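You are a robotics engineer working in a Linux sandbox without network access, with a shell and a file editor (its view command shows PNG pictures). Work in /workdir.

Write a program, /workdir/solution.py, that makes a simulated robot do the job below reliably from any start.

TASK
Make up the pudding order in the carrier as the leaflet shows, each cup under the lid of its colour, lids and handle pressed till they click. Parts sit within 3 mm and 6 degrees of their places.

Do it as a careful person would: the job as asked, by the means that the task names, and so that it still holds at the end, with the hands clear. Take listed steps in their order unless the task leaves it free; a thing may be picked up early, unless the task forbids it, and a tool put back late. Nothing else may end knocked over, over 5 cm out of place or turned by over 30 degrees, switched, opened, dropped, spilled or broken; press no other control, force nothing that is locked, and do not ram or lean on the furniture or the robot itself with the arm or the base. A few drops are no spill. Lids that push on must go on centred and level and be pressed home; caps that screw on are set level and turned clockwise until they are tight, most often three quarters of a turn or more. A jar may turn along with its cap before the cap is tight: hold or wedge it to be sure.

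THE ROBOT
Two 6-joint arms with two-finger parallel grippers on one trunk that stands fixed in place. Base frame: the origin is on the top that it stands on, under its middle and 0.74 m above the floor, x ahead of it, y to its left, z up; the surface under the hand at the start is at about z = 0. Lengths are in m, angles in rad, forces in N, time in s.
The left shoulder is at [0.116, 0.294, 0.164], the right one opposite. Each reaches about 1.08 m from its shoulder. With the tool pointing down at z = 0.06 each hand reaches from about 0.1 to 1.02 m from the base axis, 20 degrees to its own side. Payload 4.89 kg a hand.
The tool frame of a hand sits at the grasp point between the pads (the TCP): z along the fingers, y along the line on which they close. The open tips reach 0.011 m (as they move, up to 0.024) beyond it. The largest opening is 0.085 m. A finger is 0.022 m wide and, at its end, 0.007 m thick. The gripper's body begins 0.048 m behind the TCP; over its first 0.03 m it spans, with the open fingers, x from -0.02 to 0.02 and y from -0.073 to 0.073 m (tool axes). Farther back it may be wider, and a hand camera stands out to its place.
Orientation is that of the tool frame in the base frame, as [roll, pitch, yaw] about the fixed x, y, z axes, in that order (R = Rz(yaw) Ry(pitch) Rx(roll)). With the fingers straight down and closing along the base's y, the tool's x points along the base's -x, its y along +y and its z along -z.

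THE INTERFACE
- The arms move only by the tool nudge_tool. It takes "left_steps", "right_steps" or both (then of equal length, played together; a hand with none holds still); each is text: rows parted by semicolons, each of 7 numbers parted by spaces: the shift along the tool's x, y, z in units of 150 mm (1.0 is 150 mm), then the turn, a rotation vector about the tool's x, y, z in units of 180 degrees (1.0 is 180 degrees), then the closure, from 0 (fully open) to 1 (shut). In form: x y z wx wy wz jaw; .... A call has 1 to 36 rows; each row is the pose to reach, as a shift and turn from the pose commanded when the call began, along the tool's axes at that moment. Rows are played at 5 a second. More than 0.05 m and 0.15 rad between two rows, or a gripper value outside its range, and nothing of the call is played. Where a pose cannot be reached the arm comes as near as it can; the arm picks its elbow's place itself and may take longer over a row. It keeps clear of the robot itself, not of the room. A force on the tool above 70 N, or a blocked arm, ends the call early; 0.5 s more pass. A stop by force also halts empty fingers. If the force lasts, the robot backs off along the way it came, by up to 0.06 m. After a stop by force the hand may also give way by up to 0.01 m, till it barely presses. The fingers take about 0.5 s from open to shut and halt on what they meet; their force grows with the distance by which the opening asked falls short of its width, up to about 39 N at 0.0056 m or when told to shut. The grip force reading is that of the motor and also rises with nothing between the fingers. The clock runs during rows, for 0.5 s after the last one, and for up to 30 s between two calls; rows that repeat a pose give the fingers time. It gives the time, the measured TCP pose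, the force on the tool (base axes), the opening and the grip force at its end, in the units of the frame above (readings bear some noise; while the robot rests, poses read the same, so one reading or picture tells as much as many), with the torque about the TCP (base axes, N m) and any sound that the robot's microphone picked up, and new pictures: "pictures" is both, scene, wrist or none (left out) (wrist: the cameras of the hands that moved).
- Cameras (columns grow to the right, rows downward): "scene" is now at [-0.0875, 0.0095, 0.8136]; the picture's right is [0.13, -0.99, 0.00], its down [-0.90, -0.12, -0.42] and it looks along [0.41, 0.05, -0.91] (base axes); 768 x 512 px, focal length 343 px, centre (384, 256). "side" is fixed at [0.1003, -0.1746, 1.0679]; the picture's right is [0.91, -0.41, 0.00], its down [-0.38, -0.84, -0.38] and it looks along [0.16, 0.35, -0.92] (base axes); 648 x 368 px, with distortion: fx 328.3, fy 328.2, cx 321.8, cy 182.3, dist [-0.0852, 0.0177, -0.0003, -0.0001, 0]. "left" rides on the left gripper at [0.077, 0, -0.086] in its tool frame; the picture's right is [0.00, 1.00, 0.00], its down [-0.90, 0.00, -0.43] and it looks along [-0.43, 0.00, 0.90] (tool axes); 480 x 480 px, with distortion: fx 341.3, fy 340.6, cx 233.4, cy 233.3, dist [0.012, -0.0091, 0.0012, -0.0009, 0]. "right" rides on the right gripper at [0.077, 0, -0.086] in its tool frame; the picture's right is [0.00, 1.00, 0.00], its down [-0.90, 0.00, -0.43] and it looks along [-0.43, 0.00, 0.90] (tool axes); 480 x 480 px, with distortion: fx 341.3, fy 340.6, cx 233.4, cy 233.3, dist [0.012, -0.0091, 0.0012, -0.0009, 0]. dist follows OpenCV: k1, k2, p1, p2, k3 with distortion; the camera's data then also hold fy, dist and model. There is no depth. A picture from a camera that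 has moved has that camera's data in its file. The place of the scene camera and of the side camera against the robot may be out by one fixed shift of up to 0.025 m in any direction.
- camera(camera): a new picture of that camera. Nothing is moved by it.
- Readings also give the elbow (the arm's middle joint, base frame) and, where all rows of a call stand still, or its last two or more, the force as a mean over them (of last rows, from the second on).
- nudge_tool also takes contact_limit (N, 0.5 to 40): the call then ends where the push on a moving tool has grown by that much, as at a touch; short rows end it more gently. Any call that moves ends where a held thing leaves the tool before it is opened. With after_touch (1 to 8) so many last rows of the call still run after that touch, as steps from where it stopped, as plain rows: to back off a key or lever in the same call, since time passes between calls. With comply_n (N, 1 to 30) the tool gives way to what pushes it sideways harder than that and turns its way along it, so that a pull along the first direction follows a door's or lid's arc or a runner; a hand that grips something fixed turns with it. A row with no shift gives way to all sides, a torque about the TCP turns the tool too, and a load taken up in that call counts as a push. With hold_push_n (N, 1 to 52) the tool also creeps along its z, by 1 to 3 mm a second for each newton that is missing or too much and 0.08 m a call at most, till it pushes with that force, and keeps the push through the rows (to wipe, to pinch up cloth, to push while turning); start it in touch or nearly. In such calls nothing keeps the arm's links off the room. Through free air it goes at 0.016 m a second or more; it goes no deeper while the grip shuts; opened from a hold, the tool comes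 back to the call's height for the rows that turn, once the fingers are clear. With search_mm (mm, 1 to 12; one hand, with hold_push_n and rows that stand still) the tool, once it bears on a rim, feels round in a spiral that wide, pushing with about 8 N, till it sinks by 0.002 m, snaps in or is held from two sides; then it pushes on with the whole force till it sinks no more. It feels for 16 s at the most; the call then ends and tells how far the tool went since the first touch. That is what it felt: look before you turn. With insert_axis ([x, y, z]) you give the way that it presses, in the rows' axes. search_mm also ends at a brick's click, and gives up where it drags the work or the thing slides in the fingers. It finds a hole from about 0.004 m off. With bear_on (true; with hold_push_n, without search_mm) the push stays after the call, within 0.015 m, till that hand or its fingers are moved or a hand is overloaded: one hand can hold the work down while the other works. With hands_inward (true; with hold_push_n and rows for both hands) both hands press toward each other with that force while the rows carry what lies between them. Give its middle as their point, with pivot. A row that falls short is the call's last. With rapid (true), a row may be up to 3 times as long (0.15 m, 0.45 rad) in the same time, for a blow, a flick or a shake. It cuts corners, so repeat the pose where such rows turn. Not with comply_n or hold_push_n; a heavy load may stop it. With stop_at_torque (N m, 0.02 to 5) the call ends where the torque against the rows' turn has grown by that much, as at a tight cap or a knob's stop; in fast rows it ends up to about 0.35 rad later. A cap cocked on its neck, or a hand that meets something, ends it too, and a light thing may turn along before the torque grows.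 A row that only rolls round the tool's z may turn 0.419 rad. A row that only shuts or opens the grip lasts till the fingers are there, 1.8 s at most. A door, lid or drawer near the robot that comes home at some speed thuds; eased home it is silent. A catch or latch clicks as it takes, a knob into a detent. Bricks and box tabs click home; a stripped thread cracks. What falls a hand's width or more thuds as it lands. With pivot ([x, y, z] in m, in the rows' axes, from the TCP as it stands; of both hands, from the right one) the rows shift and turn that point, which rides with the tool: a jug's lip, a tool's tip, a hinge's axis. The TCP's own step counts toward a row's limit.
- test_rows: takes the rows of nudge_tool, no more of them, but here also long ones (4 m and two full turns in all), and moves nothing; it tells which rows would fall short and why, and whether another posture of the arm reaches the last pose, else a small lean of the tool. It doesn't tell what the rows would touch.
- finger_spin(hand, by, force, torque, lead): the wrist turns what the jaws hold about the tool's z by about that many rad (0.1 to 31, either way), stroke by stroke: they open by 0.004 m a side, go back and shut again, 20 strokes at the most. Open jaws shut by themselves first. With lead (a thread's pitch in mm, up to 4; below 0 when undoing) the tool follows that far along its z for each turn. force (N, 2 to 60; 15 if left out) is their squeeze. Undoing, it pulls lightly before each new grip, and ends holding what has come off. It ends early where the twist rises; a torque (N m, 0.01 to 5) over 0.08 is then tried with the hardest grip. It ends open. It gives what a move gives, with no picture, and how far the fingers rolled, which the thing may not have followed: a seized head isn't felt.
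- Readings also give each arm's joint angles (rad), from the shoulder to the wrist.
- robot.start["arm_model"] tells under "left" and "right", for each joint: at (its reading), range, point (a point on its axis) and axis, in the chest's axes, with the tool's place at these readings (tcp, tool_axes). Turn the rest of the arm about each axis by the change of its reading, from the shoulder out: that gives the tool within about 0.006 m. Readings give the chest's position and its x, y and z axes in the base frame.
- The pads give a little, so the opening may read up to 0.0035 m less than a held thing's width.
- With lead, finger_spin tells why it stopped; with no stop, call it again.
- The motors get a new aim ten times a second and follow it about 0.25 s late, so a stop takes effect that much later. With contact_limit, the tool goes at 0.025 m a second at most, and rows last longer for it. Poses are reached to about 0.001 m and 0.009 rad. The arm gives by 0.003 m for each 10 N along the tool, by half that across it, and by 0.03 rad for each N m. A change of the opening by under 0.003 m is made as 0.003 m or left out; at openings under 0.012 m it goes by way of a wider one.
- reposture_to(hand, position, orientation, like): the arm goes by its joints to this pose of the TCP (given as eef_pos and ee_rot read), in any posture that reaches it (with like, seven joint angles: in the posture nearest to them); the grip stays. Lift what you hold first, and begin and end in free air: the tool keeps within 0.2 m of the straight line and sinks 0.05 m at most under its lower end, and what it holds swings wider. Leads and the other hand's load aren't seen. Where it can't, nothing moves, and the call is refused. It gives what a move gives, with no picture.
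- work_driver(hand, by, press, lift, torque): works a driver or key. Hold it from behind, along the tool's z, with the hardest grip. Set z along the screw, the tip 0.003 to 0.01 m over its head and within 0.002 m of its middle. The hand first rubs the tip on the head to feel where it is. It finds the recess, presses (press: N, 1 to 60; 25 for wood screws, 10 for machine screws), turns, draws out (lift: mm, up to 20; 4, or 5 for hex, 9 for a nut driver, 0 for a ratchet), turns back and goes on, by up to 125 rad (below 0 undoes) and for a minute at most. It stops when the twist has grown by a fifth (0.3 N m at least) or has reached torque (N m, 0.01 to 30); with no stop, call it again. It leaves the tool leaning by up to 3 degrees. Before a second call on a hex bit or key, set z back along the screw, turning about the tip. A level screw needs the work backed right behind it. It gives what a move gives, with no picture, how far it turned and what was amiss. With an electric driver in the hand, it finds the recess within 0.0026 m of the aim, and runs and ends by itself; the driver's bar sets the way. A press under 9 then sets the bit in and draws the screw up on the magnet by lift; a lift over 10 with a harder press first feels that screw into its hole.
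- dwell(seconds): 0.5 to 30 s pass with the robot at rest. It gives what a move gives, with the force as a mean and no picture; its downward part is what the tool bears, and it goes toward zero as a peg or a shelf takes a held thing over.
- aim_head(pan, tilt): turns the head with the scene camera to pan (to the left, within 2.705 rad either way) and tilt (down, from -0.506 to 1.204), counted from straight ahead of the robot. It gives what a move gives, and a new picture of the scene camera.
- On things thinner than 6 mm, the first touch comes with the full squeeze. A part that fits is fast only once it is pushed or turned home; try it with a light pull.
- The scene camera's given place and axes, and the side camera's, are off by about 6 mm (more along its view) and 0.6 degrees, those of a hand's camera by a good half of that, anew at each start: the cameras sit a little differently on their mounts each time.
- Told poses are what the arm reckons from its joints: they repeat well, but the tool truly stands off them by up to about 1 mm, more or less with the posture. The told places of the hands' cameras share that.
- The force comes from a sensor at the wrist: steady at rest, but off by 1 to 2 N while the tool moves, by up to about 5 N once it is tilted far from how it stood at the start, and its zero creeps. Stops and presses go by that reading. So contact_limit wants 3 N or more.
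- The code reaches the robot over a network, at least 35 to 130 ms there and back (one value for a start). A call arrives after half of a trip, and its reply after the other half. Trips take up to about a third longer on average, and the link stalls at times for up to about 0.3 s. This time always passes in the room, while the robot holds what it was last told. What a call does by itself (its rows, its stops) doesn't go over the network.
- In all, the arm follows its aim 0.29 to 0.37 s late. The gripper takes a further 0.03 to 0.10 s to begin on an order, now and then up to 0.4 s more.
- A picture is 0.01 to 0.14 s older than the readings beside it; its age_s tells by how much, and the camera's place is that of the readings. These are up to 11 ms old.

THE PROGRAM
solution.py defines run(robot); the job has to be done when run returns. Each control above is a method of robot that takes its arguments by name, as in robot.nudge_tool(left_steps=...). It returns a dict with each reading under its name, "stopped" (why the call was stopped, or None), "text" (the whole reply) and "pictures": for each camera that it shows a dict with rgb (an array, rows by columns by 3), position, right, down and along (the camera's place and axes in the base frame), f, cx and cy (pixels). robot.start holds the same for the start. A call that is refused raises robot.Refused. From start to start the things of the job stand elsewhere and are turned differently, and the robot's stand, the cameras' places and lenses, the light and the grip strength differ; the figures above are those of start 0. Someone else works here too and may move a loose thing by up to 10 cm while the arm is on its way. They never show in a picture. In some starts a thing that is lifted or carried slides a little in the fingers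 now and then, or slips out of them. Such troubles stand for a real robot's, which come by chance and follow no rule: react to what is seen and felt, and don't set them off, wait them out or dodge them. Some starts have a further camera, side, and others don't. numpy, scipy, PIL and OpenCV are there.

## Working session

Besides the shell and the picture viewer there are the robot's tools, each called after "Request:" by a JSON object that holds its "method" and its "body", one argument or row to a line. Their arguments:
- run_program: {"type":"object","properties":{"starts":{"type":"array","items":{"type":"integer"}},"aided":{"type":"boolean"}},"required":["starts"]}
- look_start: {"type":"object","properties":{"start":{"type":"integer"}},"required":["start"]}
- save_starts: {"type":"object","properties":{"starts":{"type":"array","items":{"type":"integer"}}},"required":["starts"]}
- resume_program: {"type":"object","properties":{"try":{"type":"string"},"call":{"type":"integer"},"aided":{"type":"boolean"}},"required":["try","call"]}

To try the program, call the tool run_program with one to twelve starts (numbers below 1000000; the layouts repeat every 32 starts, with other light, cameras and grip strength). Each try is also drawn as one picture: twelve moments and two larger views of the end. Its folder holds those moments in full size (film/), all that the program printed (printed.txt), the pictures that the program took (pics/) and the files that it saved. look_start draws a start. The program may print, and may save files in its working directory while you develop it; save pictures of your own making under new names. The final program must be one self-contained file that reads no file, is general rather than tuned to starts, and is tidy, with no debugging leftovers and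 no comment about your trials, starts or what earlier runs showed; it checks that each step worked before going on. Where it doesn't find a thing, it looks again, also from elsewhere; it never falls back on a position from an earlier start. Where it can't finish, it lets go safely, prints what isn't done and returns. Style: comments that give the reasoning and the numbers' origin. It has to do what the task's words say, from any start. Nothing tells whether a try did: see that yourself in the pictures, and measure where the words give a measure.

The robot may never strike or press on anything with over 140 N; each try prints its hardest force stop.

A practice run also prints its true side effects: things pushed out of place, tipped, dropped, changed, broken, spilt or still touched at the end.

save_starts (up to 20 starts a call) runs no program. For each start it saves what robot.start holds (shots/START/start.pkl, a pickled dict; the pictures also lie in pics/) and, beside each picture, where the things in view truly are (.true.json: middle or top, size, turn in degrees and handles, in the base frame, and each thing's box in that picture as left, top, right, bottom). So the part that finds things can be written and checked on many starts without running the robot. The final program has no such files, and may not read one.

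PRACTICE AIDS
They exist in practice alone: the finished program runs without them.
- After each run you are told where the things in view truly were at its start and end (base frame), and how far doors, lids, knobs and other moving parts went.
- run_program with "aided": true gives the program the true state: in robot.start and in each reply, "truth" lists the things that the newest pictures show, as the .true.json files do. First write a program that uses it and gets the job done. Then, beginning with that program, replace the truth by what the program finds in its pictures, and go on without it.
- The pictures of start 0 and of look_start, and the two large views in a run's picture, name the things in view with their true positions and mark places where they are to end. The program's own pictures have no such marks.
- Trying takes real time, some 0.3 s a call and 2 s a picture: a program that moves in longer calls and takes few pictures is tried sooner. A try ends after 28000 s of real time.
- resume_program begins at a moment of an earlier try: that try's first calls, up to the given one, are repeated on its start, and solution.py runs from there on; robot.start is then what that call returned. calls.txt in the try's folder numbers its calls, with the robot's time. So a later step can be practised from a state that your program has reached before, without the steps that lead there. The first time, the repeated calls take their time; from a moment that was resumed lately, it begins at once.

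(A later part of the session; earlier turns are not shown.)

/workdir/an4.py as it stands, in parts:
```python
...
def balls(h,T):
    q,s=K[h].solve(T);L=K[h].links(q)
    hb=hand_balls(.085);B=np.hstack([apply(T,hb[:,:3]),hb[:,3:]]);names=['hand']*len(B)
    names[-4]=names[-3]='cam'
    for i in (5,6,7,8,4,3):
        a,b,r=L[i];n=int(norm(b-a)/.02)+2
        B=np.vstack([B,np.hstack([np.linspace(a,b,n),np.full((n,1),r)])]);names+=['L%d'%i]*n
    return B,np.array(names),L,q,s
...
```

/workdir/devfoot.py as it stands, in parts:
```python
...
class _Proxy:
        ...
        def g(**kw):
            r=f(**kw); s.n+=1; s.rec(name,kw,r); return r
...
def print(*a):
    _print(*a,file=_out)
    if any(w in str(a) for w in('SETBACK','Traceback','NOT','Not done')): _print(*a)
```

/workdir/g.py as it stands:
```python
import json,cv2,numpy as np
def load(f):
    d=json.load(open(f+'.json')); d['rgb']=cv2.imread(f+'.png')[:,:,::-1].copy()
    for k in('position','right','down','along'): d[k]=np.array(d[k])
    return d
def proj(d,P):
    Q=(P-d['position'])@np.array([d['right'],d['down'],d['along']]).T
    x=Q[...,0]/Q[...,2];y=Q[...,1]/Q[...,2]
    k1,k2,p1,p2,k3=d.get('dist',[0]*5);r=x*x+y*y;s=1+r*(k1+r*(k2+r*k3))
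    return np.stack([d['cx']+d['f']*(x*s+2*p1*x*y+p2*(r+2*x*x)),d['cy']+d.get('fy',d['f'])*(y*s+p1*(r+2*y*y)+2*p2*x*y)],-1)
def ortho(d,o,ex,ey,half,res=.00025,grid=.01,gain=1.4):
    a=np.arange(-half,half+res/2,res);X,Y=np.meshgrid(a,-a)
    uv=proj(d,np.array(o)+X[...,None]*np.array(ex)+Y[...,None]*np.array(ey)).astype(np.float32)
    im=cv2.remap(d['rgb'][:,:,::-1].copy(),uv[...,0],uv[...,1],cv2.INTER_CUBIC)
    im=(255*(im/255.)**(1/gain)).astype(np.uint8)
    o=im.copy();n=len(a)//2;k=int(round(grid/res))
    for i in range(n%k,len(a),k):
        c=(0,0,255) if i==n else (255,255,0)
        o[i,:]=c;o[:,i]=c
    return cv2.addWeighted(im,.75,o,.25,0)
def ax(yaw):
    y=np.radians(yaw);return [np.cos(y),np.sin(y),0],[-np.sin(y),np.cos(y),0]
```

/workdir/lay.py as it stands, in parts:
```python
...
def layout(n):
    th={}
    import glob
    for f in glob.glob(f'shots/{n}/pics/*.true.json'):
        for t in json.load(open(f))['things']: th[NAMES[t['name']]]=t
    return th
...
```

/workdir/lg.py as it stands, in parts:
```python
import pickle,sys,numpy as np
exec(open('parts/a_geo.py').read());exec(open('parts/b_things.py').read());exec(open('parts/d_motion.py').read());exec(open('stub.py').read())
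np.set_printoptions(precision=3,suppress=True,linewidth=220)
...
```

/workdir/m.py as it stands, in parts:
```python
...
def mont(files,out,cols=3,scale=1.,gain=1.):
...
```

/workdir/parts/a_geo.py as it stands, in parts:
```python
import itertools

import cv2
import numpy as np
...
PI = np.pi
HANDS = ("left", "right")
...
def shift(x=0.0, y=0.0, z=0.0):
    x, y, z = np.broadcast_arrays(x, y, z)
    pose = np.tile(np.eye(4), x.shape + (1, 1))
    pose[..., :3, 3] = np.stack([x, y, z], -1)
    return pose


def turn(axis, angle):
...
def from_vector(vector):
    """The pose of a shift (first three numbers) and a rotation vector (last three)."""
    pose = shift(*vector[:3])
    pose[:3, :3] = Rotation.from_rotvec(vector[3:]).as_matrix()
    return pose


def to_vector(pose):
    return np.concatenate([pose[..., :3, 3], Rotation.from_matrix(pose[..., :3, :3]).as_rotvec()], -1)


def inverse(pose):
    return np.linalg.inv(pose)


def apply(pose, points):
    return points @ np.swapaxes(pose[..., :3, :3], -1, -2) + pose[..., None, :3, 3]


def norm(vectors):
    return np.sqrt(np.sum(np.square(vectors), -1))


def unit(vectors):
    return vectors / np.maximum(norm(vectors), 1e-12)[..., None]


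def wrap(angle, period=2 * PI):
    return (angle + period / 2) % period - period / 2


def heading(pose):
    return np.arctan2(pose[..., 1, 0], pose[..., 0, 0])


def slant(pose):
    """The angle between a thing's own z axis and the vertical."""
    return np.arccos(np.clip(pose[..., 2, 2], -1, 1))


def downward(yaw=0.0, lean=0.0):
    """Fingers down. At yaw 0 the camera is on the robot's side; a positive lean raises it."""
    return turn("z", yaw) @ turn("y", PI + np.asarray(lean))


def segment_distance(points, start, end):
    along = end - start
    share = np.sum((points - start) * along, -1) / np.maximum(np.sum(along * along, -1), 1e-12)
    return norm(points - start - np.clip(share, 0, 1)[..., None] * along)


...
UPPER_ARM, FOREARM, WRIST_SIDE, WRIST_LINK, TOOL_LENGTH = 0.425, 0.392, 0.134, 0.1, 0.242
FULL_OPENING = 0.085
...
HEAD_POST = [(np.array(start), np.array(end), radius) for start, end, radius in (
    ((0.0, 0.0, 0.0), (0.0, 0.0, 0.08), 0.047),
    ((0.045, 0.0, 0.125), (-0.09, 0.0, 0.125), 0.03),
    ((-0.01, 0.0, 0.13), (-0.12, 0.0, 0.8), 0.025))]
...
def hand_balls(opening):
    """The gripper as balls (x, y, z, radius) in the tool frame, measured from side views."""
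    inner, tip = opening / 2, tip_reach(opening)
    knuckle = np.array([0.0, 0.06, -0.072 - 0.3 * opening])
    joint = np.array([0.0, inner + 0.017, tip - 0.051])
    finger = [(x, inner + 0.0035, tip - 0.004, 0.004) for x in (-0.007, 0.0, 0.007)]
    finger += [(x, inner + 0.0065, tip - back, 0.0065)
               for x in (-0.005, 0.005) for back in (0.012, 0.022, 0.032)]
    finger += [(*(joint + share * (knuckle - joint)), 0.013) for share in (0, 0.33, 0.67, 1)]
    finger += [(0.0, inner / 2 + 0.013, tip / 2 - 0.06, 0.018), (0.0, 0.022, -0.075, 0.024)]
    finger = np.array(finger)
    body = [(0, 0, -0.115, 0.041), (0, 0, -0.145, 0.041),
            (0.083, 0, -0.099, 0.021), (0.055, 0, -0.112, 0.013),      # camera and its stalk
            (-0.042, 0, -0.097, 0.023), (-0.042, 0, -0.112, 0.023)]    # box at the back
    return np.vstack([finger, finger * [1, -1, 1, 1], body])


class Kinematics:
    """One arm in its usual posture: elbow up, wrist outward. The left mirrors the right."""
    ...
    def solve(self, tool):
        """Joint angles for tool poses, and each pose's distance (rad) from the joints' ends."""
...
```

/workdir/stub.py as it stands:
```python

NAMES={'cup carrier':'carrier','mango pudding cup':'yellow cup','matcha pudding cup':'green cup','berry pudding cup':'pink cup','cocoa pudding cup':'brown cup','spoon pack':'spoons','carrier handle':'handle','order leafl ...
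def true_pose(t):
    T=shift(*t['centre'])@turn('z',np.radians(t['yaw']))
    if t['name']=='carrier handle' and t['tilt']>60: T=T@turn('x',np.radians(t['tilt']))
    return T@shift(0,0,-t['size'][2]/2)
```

View /workdir/v/m.png

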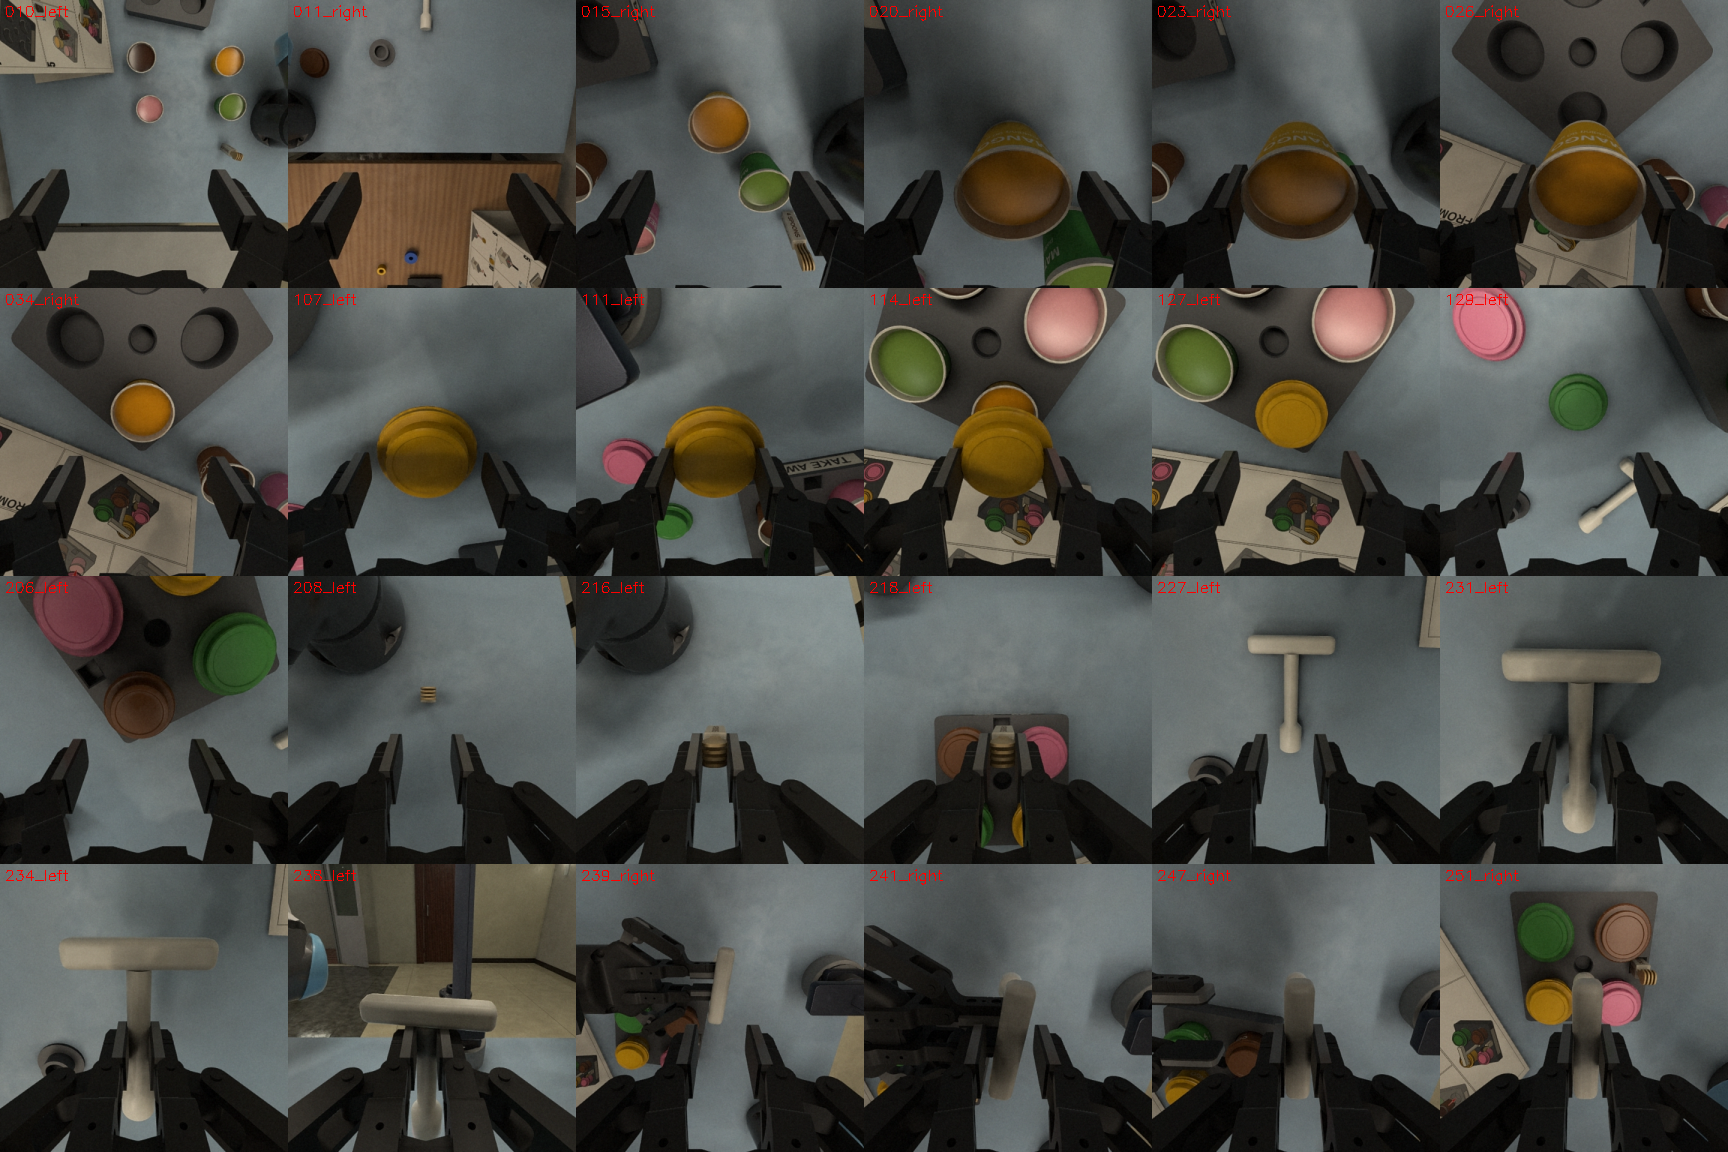

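```bash
cd /workdir && cat > t4.py <<'EOF'
from lay import *
import g,m
ims=[]
for f,n in(('shots/0/pics/000_scene',0),('shots/0/pics/000_side',0),('runs/010_start0/pics/010_left',0),('runs/007_start23/pics/019_right',23),('shots/0/pics/000_right',0),('runs/007_start23/pics/012_right',23)):
    d=g.load(f);T=true_pose(layout(n)['leaflet']);im=d['rgb'][:,:,::-1].copy()
    for lean,col in((.61,(0,0,255)),(.35,(0,255,0))):
        q=apply(T,np.array([[-.21,-.0965,0],[.21,-.0965,0],[.21,-.0965+.265*np.tan(lean),.265],[-.21,-.0965+.265*np.tan(lean),.265]]))
        q=np.concatenate([np.linspace(q[i],q[(i+1)%4],40) for i in range(4)]);q=q[(q-d['position'])@d['along']>.02]
        for u in g.proj(d,q):
            if abs(u).max()<2000: cv2.circle(im,tuple(u.astype(int)),1,col,-1)
    ims.append(im[:,100:620] if im.shape[1]>500 else im)
m.mont(ims,'v/m.png',3,1,1.3)
EOF
python3 t4.py
```

```text
(no output)
```

View /workdir/v/m.png

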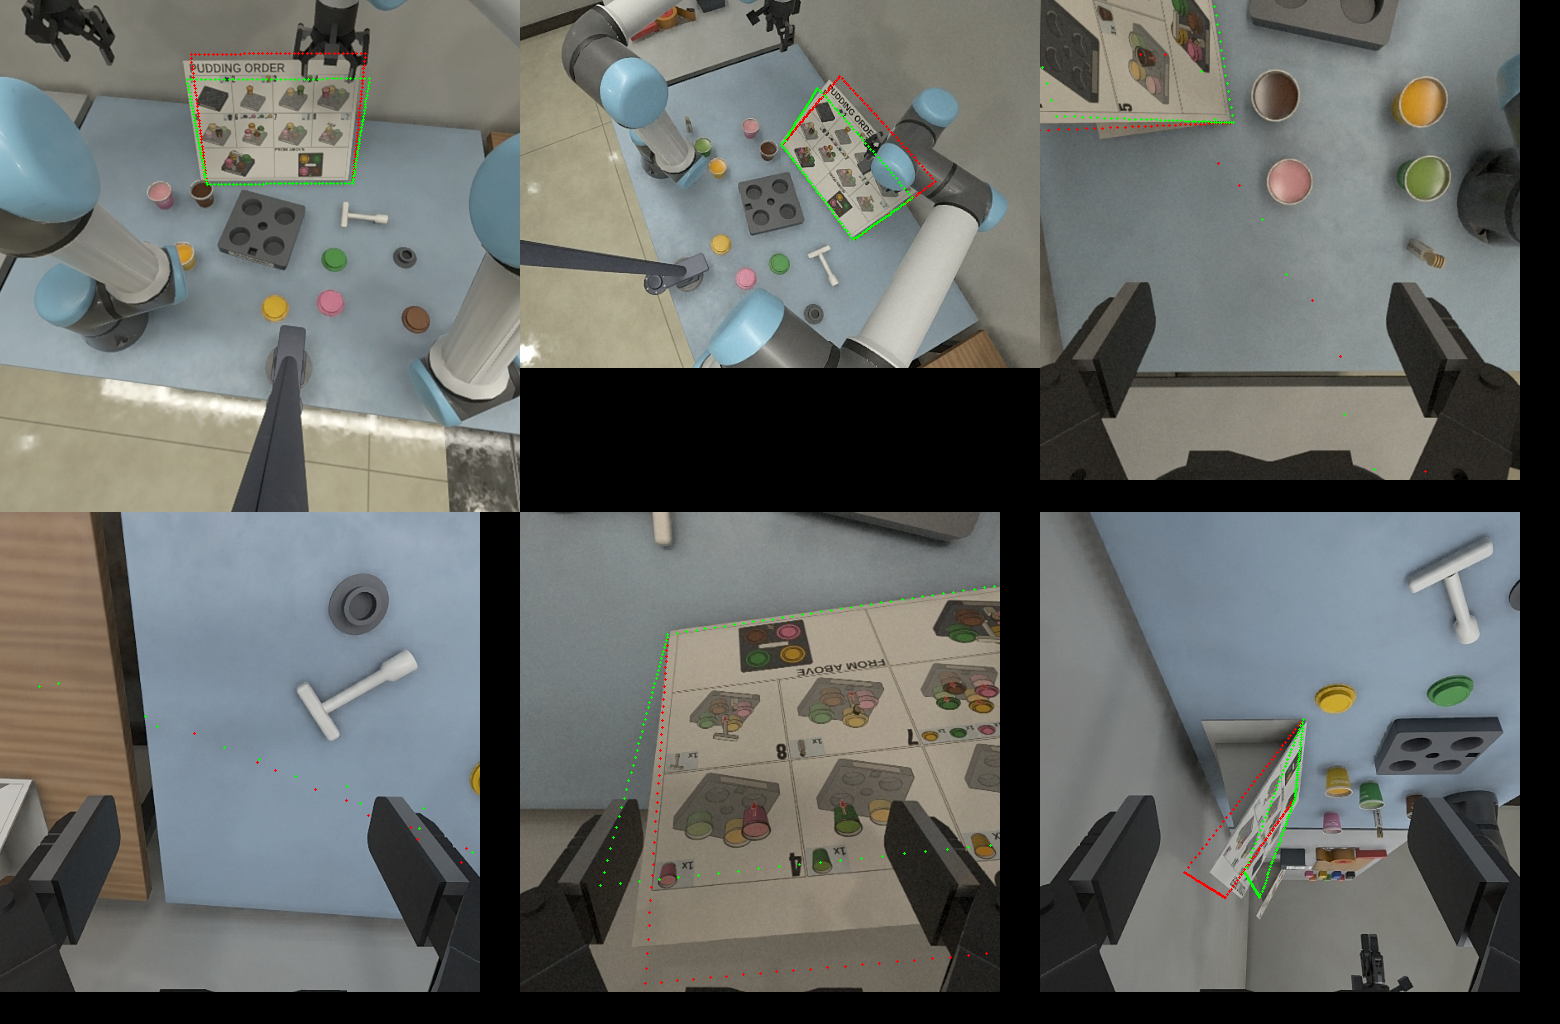

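```bash
cd /workdir && mkdir -p old && cp parts/* old/ && python3 - <<'EOF'
p='parts/a_geo.py';s=open(p).read()
s=s.replace("import itertools\n","import itertools\nfrom collections import namedtuple\n")
s=s.replace('''    finger = [(x, inner + 0.0035, tip - 0.004, 0.004) for x in (-0.007, 0.0, 0.007)]
''','''    finger = [(x, inner + out, tip, 0.0) for x in (-0.011, 0.011) for out in (0.0, 0.007)]
    finger += [(x, inner + 0.0035, tip - 0.004, 0.004) for x in (-0.007, 0.0, 0.007)]
''')
open(p,'w').write(s)
EOF
cat > parts/b_things.py <<'EOF'


# ----------------------------------------------------------------------------
# The things of the job. Each one's frame has its origin under its middle when it stands upright.
# Sizes are measured in rectified close-ups and between the jaws.
# ----------------------------------------------------------------------------

# The carrier has its x along the labelled front, and -y toward it.
CARRIER_HALF, CARRIER_TOP, CARRIER_FLOOR = 0.092, 0.03, 0.004
WELL_PITCH, WELL_RADIUS, SOCKET_RADIUS = 0.046, 0.0277, 0.014
SLOT_Y, SLOT_HALF = -0.077, 0.0115
LID_SEAT = 0.06              # a lid that has clicked reaches 4 mm down over the cup's rim
LEAFLET_LEAN = 0.52          # its sheet leans back by 30 degrees from its front edge

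# The leaflet's steps 2 to 5 in their order, with the wells that its view from above gives them.
WELLS = {"yellow": (-1, 1), "green": (1, 1), "pink": (-1, -1), "brown": (1, -1)}

# Solids as rounded prisms: half width in x and in y, corner radius, bottom, top.
SOLIDS = {
    "carrier": [(CARRIER_HALF, CARRIER_HALF, 0.009, 0.0, CARRIER_TOP)],
    "cup": [(0.031, 0.031, 0.031, 0.045, 0.06), (0.028, 0.028, 0.028, 0.022, 0.045),
            (0.025, 0.025, 0.025, 0.0, 0.022)],
    "lid": [(0.034, 0.034, 0.034, 0.0, 0.006), (0.027, 0.027, 0.027, 0.006, 0.016)],
    "spoons": [(0.0095, 0.0095, 0.001, 0.0, 0.055), (0.0088, 0.007, 0.001, 0.055, 0.088)],
    "handle": [(0.012, 0.012, 0.012, 0.0, 0.032), (0.007, 0.007, 0.007, 0.032, 0.104),
               (0.04, 0.008, 0.002, 0.104, 0.12)],
    "holder": [(0.03, 0.03, 0.03, 0.0, 0.003), (0.017, 0.017, 0.017, 0.0, 0.02)],
    "leaflet": [(0.21, 0.0965, 0.001, 0.0, 0.265)],
}

# The ways in which a thing can rest on the table, the right way up first. Lying, the cup and
# the handle are propped by their wider end.
RESTS = {kind: [np.eye(4)] for kind in SOLIDS}
RESTS["cup"] += [shift(0, 0, 0.0228) @ turn("x", 1.44), shift(0, 0, 0.06) @ turn("x", PI)]
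RESTS["lid"] += [shift(0, 0, 0.016) @ turn("x", PI)]
RESTS["spoons"] += [shift(0, 0, 0.0095) @ turn("x", PI / 2) @ turn("z", spin) for spin in (0, PI / 2)]
RESTS["handle"] += [shift(0, 0, 0.013) @ turn("x", 1.61)]


def ring(radius, height, count):
    angle = np.arange(count) * 2 * PI / count
    return np.stack([radius * np.cos(angle), radius * np.sin(angle), np.full(count, height)], -1)


def with_radius(points, radius):
    return np.hstack([points, np.full((len(points), 1), radius)])


# What a carried thing takes up, as balls.
CARRIED = {
    "cup": with_radius(np.vstack([ring(0.014, 0.01, 8), ring(0.021, 0.05, 8)]), 0.012),
    "lid": with_radius(ring(0.027, 0.007, 12), 0.008),
    "spoons": with_radius(np.linspace((0, 0, 0.01), (0, 0, 0.08), 5), 0.013),
    "handle": with_radius(np.vstack([np.linspace((0, 0, 0.01), (0, 0, 0.1), 6),
                                     np.linspace((-0.032, 0, 0.112), (0.032, 0, 0.112), 4)]), 0.012),
}


class Thing:
    def __init__(self, kind, colour=None, seat=None):
        self.kind, self.colour = kind, colour
        self.name = f"{colour} {kind}" if colour else kind
        self.seat = seat         # where it belongs, in the carrier's frame
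        self.pose = None         # in the base frame; None while its place is not known
        self.grip = None         # in the tool frame while it is held
        self.seated = False
        self.middle = np.array([0, 0, max(solid[4] for solid in SOLIDS[kind]) / 2])
        # The turns about its own axis that leave it the same.
        count = {"cup": 24, "lid": 24, "holder": 24, "spoons": 2, "handle": 2}.get(kind, 1)
        self.spins = turn("z", np.arange(count) * 2 * PI / count)
        self.round = count > 2

    @property
    def place(self):
        """Where its middle is."""
        return apply(self.pose, self.middle[None])[0]

    def distance(self, points):
        """Signed distance of points from the thing's surface."""
        x, y, z = np.moveaxis(apply(inverse(self.pose), points), -1, 0)
        nearest = np.inf
        for half_x, half_y, corner, bottom, top in SOLIDS[self.kind]:
            dx, dy = np.abs(x) - half_x + corner, np.abs(y) - half_y + corner
            side = (np.hypot(np.maximum(dx, 0), np.maximum(dy, 0))
                    + np.minimum(np.maximum(dx, dy), 0) - corner)
            end = np.maximum(bottom - z, z - top)
            nearest = np.minimum(nearest, np.hypot(np.maximum(side, 0), np.maximum(end, 0))
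                                 + np.minimum(np.maximum(side, end), 0))
        if self.kind == "leaflet":
            front = SOLIDS["leaflet"][0][1]
            nearest = np.maximum(nearest, z * np.sin(LEAFLET_LEAN) - (y + front) * np.cos(LEAFLET_LEAN))
        return nearest


class World:
    """What the robot believes about the table."""

    def __init__(self):
        self.carrier, self.leaflet, self.holder = Thing("carrier"), Thing("leaflet"), Thing("holder")
        wells = {colour: np.multiply(well, WELL_PITCH) for colour, well in WELLS.items()}
        self.cups = {colour: Thing("cup", colour, shift(*at, CARRIER_FLOOR)) for colour, at in wells.items()}
        self.lids = {colour: Thing("lid", colour, shift(*at, LID_SEAT)) for colour, at in wells.items()}
        self.spoons = Thing("spoons", seat=shift(0, SLOT_Y, CARRIER_FLOOR))
        self.handle = Thing("handle", seat=shift(0, 0, CARRIER_FLOOR))
        self.parts = [*self.cups.values(), *self.lids.values(), self.spoons, self.handle]
        self.things = [self.leaflet, self.carrier, *self.parts, self.holder]

    def seat_of(self, part):
        return self.carrier.pose @ part.seat

    def follow_carrier(self):
        """What sits in the carrier goes where the carrier goes."""
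        for part in self.parts:
            if part.seated:
                part.pose = None if self.carrier.pose is None else self.seat_of(part)

    def known(self):
        return [thing for thing in self.things if thing.pose is not None]
EOF
cat > parts/d_motion.py <<'EOF'


# ----------------------------------------------------------------------------
# Moving the arms
# ----------------------------------------------------------------------------

class Setback(Exception):
    """A step did not go as planned; it may be tried again."""


# Gaps kept in planning. test_rows shows that the controller refuses to come within 28 mm of
# the big links and 22 mm of the head's pole, and within 0.1 rad of a joint's end.
LINK_GAP, POLE_GAP, POST_GAP, JOINT_GAP = 0.031, 0.026, 0.007, 0.13
TRAVEL_GAP = 0.012           # from things and from the other hand while travelling
CLOSE_GAP = 0.002            # from them on the last, slow stretch
LINK_BULK = 0.02             # the links' ends reach this much beyond their capsules
ROOT_RADIUS = 0.09           # the root of the upper arm hangs low enough to brush the spoon pack
ROW_SHIFT, ROW_TURN = 0.03, 0.12     # per row, well under the limits of 0.05 m and 0.15 rad


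def tool_state(pose):
    """A tool pose as x, y, z, yaw and its tilt from the vertical (a rotation vector's x and y)."""
    upright = pose @ turn("y", -PI)
    tilt = unit(np.cross([0, 0, 1], upright[:3, 2])) * slant(upright)
    yaw = heading(from_vector([0, 0, 0, *-tilt]) @ upright)
    return np.array([*pose[:3, 3], yaw, *(turn("z", -yaw)[:2, :3] @ tilt)])


def state_pose(states):
    x, y, z, yaw = states[:, :4].T
    tilt = shift(0 * x)
    tilt[:, :3, :3] = Rotation.from_rotvec(np.pad(states[:, 4:], ((0, 0), (0, 1)))).as_matrix()
    return shift(x, y, z) @ turn("z", yaw) @ tilt @ turn("y", PI)


def sweep(corners):
    """Tool poses, one to a row, through the given states. The arm lags, so it eases into
    each corner in order not to cut it."""
    states = []
    for first, last in zip(corners, corners[1:]):
        count = int(max(norm((last - first)[:3]) / ROW_SHIFT, norm((last - first)[3:]) / ROW_TURN)) + 3
        middle = np.arange(count) + 0.5
        progress = np.cumsum(np.minimum(1, np.minimum(middle, count - middle) / 2))
        states.extend(first + np.outer(progress / progress[-1], last - first))
    return state_pose(np.array(states))


class Arm:
    def __init__(self, rig, hand):
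        self.rig, self.hand = rig, hand
        self.kinematics = Kinematics(rig.reply, hand)
        self.aim = self.pose         # the pose last commanded; rows count from it
        self.opening = min(self.width, FULL_OPENING)
        self.load = None

    def reading(self, name):
        return self.rig.reply[f"{self.hand}_{name}"]

    @property
    def pose(self):
        pose = shift(*self.reading("eef_pos"))
        pose[:3, :3] = Rotation.from_euler("xyz", self.reading("ee_rot")).as_matrix()
        return pose

    @property
    def joints(self):
        return np.delete(self.reading("joint angles"), 2)        # the third of seven is a dummy

    @property
    def width(self):
        return min(self.reading("gripper_width"), FULL_OPENING)

    @property
    def holding(self):
        """Whether something keeps the jaws from the opening asked."""
        return self.width > self.opening + 0.0015

    @property
    def force(self):
        return np.array(self.rig.reply.get(f"{self.hand}_mean force", self.reading("force")))

    @property
    def other(self):
        return next(arm for arm in self.rig.arms if arm is not self)

    @property
    def as_obstacle(self):
        return self.pose, self.width

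    def stance(self, swing, out, height, lean=0.0):
        """The tool pose with the arm swung toward the middle by swing and reaching out so far."""
        side = self.kinematics.side
        return (shift(*self.kinematics.shoulder[:2]) @ turn("z", side * swing)
                @ shift(out, side * WRIST_SIDE, height) @ downward(0, lean))

    # -- Planning --

    def clearance(self, poses, opening, gap, other=None, ignore=None, load=None):
        """By how much (m) each tool pose keeps all its gaps; negative where it does not.

        other is the other arm's (pose, opening), or None to leave that arm out.
        load is (kind, grip) of a carried thing; ignore is a thing that may be touched.
        """
        joints, slack = self.kinematics.solve(poses)
        links = self.kinematics.links(joints)
        shape = hand_balls(opening)
        if load:
            carried = CARRIED[load[0]]
            shape = np.vstack([shape, np.hstack([apply(load[1], carried[:, :3]), carried[:, 3:]])])
        centres, radii = [apply(poses, shape[:, :3])], [shape[:, 3]]
        for (start, end, radius), count in zip(links[:2:-1], (3, 4, 4, 9, 3, 8)):
            centres.append(np.moveaxis(np.linspace(start, end, count), 0, -2))
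            radii.append(np.full(count, radius))
        centres, radii = np.concatenate(centres, -2), np.concatenate(radii)
        hand, with_wrist, everything = slice(len(shape)), slice(len(shape) + 11), slice(None)

        def from_capsule(capsule, part):
            start, end, radius = capsule
            distance = segment_distance(centres[:, part], start[..., None, :], end[..., None, :])
            return (distance - radii[part]).min(-1) - radius

        gaps = [0.1 * (slack - JOINT_GAP), from_capsule(links[5], hand) - LINK_GAP]
        gaps += [from_capsule(link, with_wrist) - LINK_GAP for link in links[:4]]
        gaps += [from_capsule(capsule, with_wrist) - POST_GAP for capsule in HEAD_POST]
        gaps += [from_capsule(HEAD_POST[2], slice(with_wrist.stop, None)) - POLE_GAP]
        if other:
            their_joints, _ = self.other.kinematics.solve(other[0])
            gaps += [from_capsule(link, everything) - LINK_GAP
                     for link in self.other.kinematics.links(their_joints)]
            theirs = hand_balls(other[1])
            near = (norm(centres - other[0][:3, 3]) < 0.25).any(-1)
            apart = np.full(len(poses), np.inf)
            apart[near] = (norm(centres[near][:, :, None] - apply(other[0], theirs[:, :3]))
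                           - radii[:, None] - theirs[:, 3]).min((1, 2)) - gap
            gaps.append(apart)

        # Against the room the upper arm counts by its root alone; the rest of it is high up.
        centres, radii = centres[:, :-7], radii[:-7] + gap
        radii[hand.stop:] += LINK_BULK
        radii[-1] = ROOT_RADIUS
        for thing in self.rig.world.known():
            if thing is not ignore and thing is not self.load:
                spare = 0.008 if thing.kind == "leaflet" else 0        # it is measured less well
                gaps.append((thing.distance(centres) - radii).min(-1) - spare)
        # The table, the wall behind the leaflet, and what stands on the benches to either side,
        # none of it taller than the leaflet.
        x, y, z = np.moveaxis(centres, -1, 0)
        benches = np.maximum(np.minimum(0.7 - np.abs(y), np.maximum(0.5 - x, 0.6 - np.abs(y))), z - 0.3)
        gaps.append((np.minimum.reduce([z + 0.001, 0.76 - x, benches]) - radii).min(-1))
        return np.minimum.reduce(gaps)

    def route(self, start, goal, opening, other, load=None, ignore=None, tries=120):
        """Tool poses that lead clear from start to goal, or None: straight if that will do,
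        else up and over, round the arm's base, or by corners spread over the space above."""
        def room(poses):
            return self.clearance(poses, opening, TRAVEL_GAP, other, ignore, load)

        ends = np.array([start, goal])
        at_start, at_goal = room(ends)
        if at_goal < -0.006:
            return None
        needed = min(0, at_start, at_goal) - 0.002
        # The wrist cannot turn through its end stop, so its angles at both ends give the way round.
        first, last = tool_state(start), tool_state(goal)
        joints, _ = self.kinematics.solve(ends)
        change = self.kinematics.side * (np.diff(joints[:, 0]) - np.diff(joints[:, 5]))[0]
        last[3] = first[3] + change + wrap(last[3] - first[3] - change)

        def ways():
            yield np.empty((0, 6))
            for rise in (0.03, 0.07, 0.13):
                corners = np.array([first, last])
                corners[:, 2] = np.maximum(corners[:, 2], corners[:, 2].min() + rise)
                yield corners
            base = self.kinematics.shoulder[:2] @ (1, 1j)
            corners = np.linspace(first, last, 5)
            arc = base + np.exp(np.linspace(*np.log(corners[[0, -1], :2] @ (1, 1j) - base), 5))
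            corners[:, 0], corners[:, 1] = arc.real, arc.imag
            yield corners[1:-1]
            chance = np.random.default_rng(0)
            for attempt in range(tries):
                count = 1 + attempt % 2
                corners = first + np.sort(chance.uniform(0, 1, (count, 1)), 0) * (last - first)
                yield corners + min(1, 0.25 + attempt / 40) * chance.uniform(
                    (-0.2, -0.2, 0, -0.6, 0, 0), (0.2, 0.2, 0.2, 0.6, 0, 0), (count, 6))

        for corners in ways():
            if len(corners) and room(state_pose(corners)).min() < needed:
                continue
            poses = sweep([first, *corners, last])
            joints, _ = self.kinematics.solve(np.concatenate([[start], poses]))
            if (np.abs(np.diff(joints, axis=0)).max() < 0.5 and room(poses[2::4]).min() > needed
                    and room(poses).min() > needed):
                return poses
        return None

    # -- Acting --

    def play(self, poses, pressing=False, **options):
        """Runs through the tool poses; returns whether the call was stopped on the way.

        Rows count from the pose last commanded, which is never told. Unless the tool presses on
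        something, the measured pose stands for it, so that no error can build up.
        """
        poses = np.array(poses)
        while len(poses):
            rows = to_vector(inverse(self.aim) @ poses[:36])
            # A rotation vector wraps at half a turn, so a call ends before that.
            far = np.flatnonzero(norm(rows[:, 3:]) > 2.8)
            rows = rows[:far[0]] if len(far) else rows
            closure = np.clip(1 - self.opening / FULL_OPENING, 0, 1)
            text = ";".join(" ".join(f"{value:.5f}" for value in (*row[:3] / 0.15, *row[3:] / PI, closure))
                            for row in rows)
            reply = self.rig.call("nudge_tool", **{f"{self.hand}_steps": text}, **options)
            fell_short = any("out of reach" in key for key in reply)
            on_course = pressing and not fell_short and not reply["stopped"]
            self.aim, poses = poses[len(rows) - 1] if on_course else self.pose, poses[len(rows):]
            if self.load:
                self.load.pose = self.pose @ self.load.grip
                if not self.holding or "left the tool" in (reply["stopped"] or ""):
                    raise Setback(f"the {self.load.name} slipped out of the {self.hand} hand")
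            if fell_short:
                raise Setback(f"the {self.hand} arm fell short of a pose")
            if reply["stopped"]:
                return True
        return False

    def follow(self, poses):
        if self.play([*poses, poses[-1]]):
            raise Setback(f"the {self.hand} arm was stopped: {self.rig.reply['stopped']}")

    def straight(self, goal):
        """A short, exact move through free air."""
        first, last = tool_state(self.aim), tool_state(goal)
        last[3] = first[3] + wrap(last[3] - first[3])
        self.follow(sweep([first, last]))
        if norm(self.pose[:3, 3] - goal[:3, 3]) > 0.0006:
            self.follow([goal])

    def travel(self, goal):
        load = (self.load.kind, self.load.grip) if self.load else None
        poses = self.route(self.aim, goal, max(self.width, self.opening), self.other.as_obstacle, load)
        if poses is None:
            raise Setback(f"the {self.hand} arm has no clear way")
        self.follow(poses)

    def feel_to(self, goal, limit):
        """Creeps straight to the goal; returns whether a push of limit newtons ended it sooner."""
        step = to_vector(inverse(self.aim) @ goal)
        count = int(max(norm(step[:3]) / 0.0025, norm(step[3:]) / 0.03)) + 1
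        poses = [self.aim @ from_vector(step * (row + 1) / count) for row in range(count)]
        return self.play(poses, contact_limit=limit)

    def jaws(self, opening):
        self.opening = np.clip(opening, 0, FULL_OPENING)
        self.play([self.aim] * 3)


class Rig:
    """The robot with its latest reply, its two arms and what it has heard."""

    def __init__(self, robot, world):
        self.robot, self.world = robot, world
        self.reply = robot.start
        self.heard = []
        self.arms = [Arm(self, hand) for hand in HANDS]

    def call(self, name, **arguments):
        try:
            reply = getattr(self.robot, name)(**arguments)
        except self.robot.Refused as refusal:
            raise Setback(f"{name} was refused: {refusal}") from refusal
        if "left_eef_pos" in reply:
            self.reply = reply
        if reply.get("heard"):
            self.heard.append(str(reply["heard"]))
        return reply
EOF
cat > mklay.py <<'EOF'
# true initial layouts, from saved starts and aided runs
import glob,json,pickle,os
exec(open('stub.py').read())
out={}
for n in range(32):
    out[n]={}
    for f in glob.glob(f'shots/{n}/pics/*.true.json'):
        for t in json.load(open(f))['things']:
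            if t['name'] in NAMES: out[n][t['name']]=t
for f in sorted(glob.glob('runs/*/log.pkl')):
    n=int(f.split('/')[1].split('start')[1])%32
    if len(out[n])==13: continue
    try:L=pickle.load(open(f,'rb'))
    except Exception: continue
    for e in L:
        for t in (e.get('truth',[]) if isinstance(e,dict) else []):
            if t['name'] in NAMES: out[n].setdefault(t['name'],t)
json.dump({n:list(v.values()) for n,v in out.items()},open('layouts.json','w'))
print({n:[k for k in NAMES if k not in v] for n,v in out.items() if len(v)<13})
EOF
python3 mklay.py
```

```text
{19: ['yellow pudding lid'], 22: ['handle holder'], 24: ['handle holder']}
```

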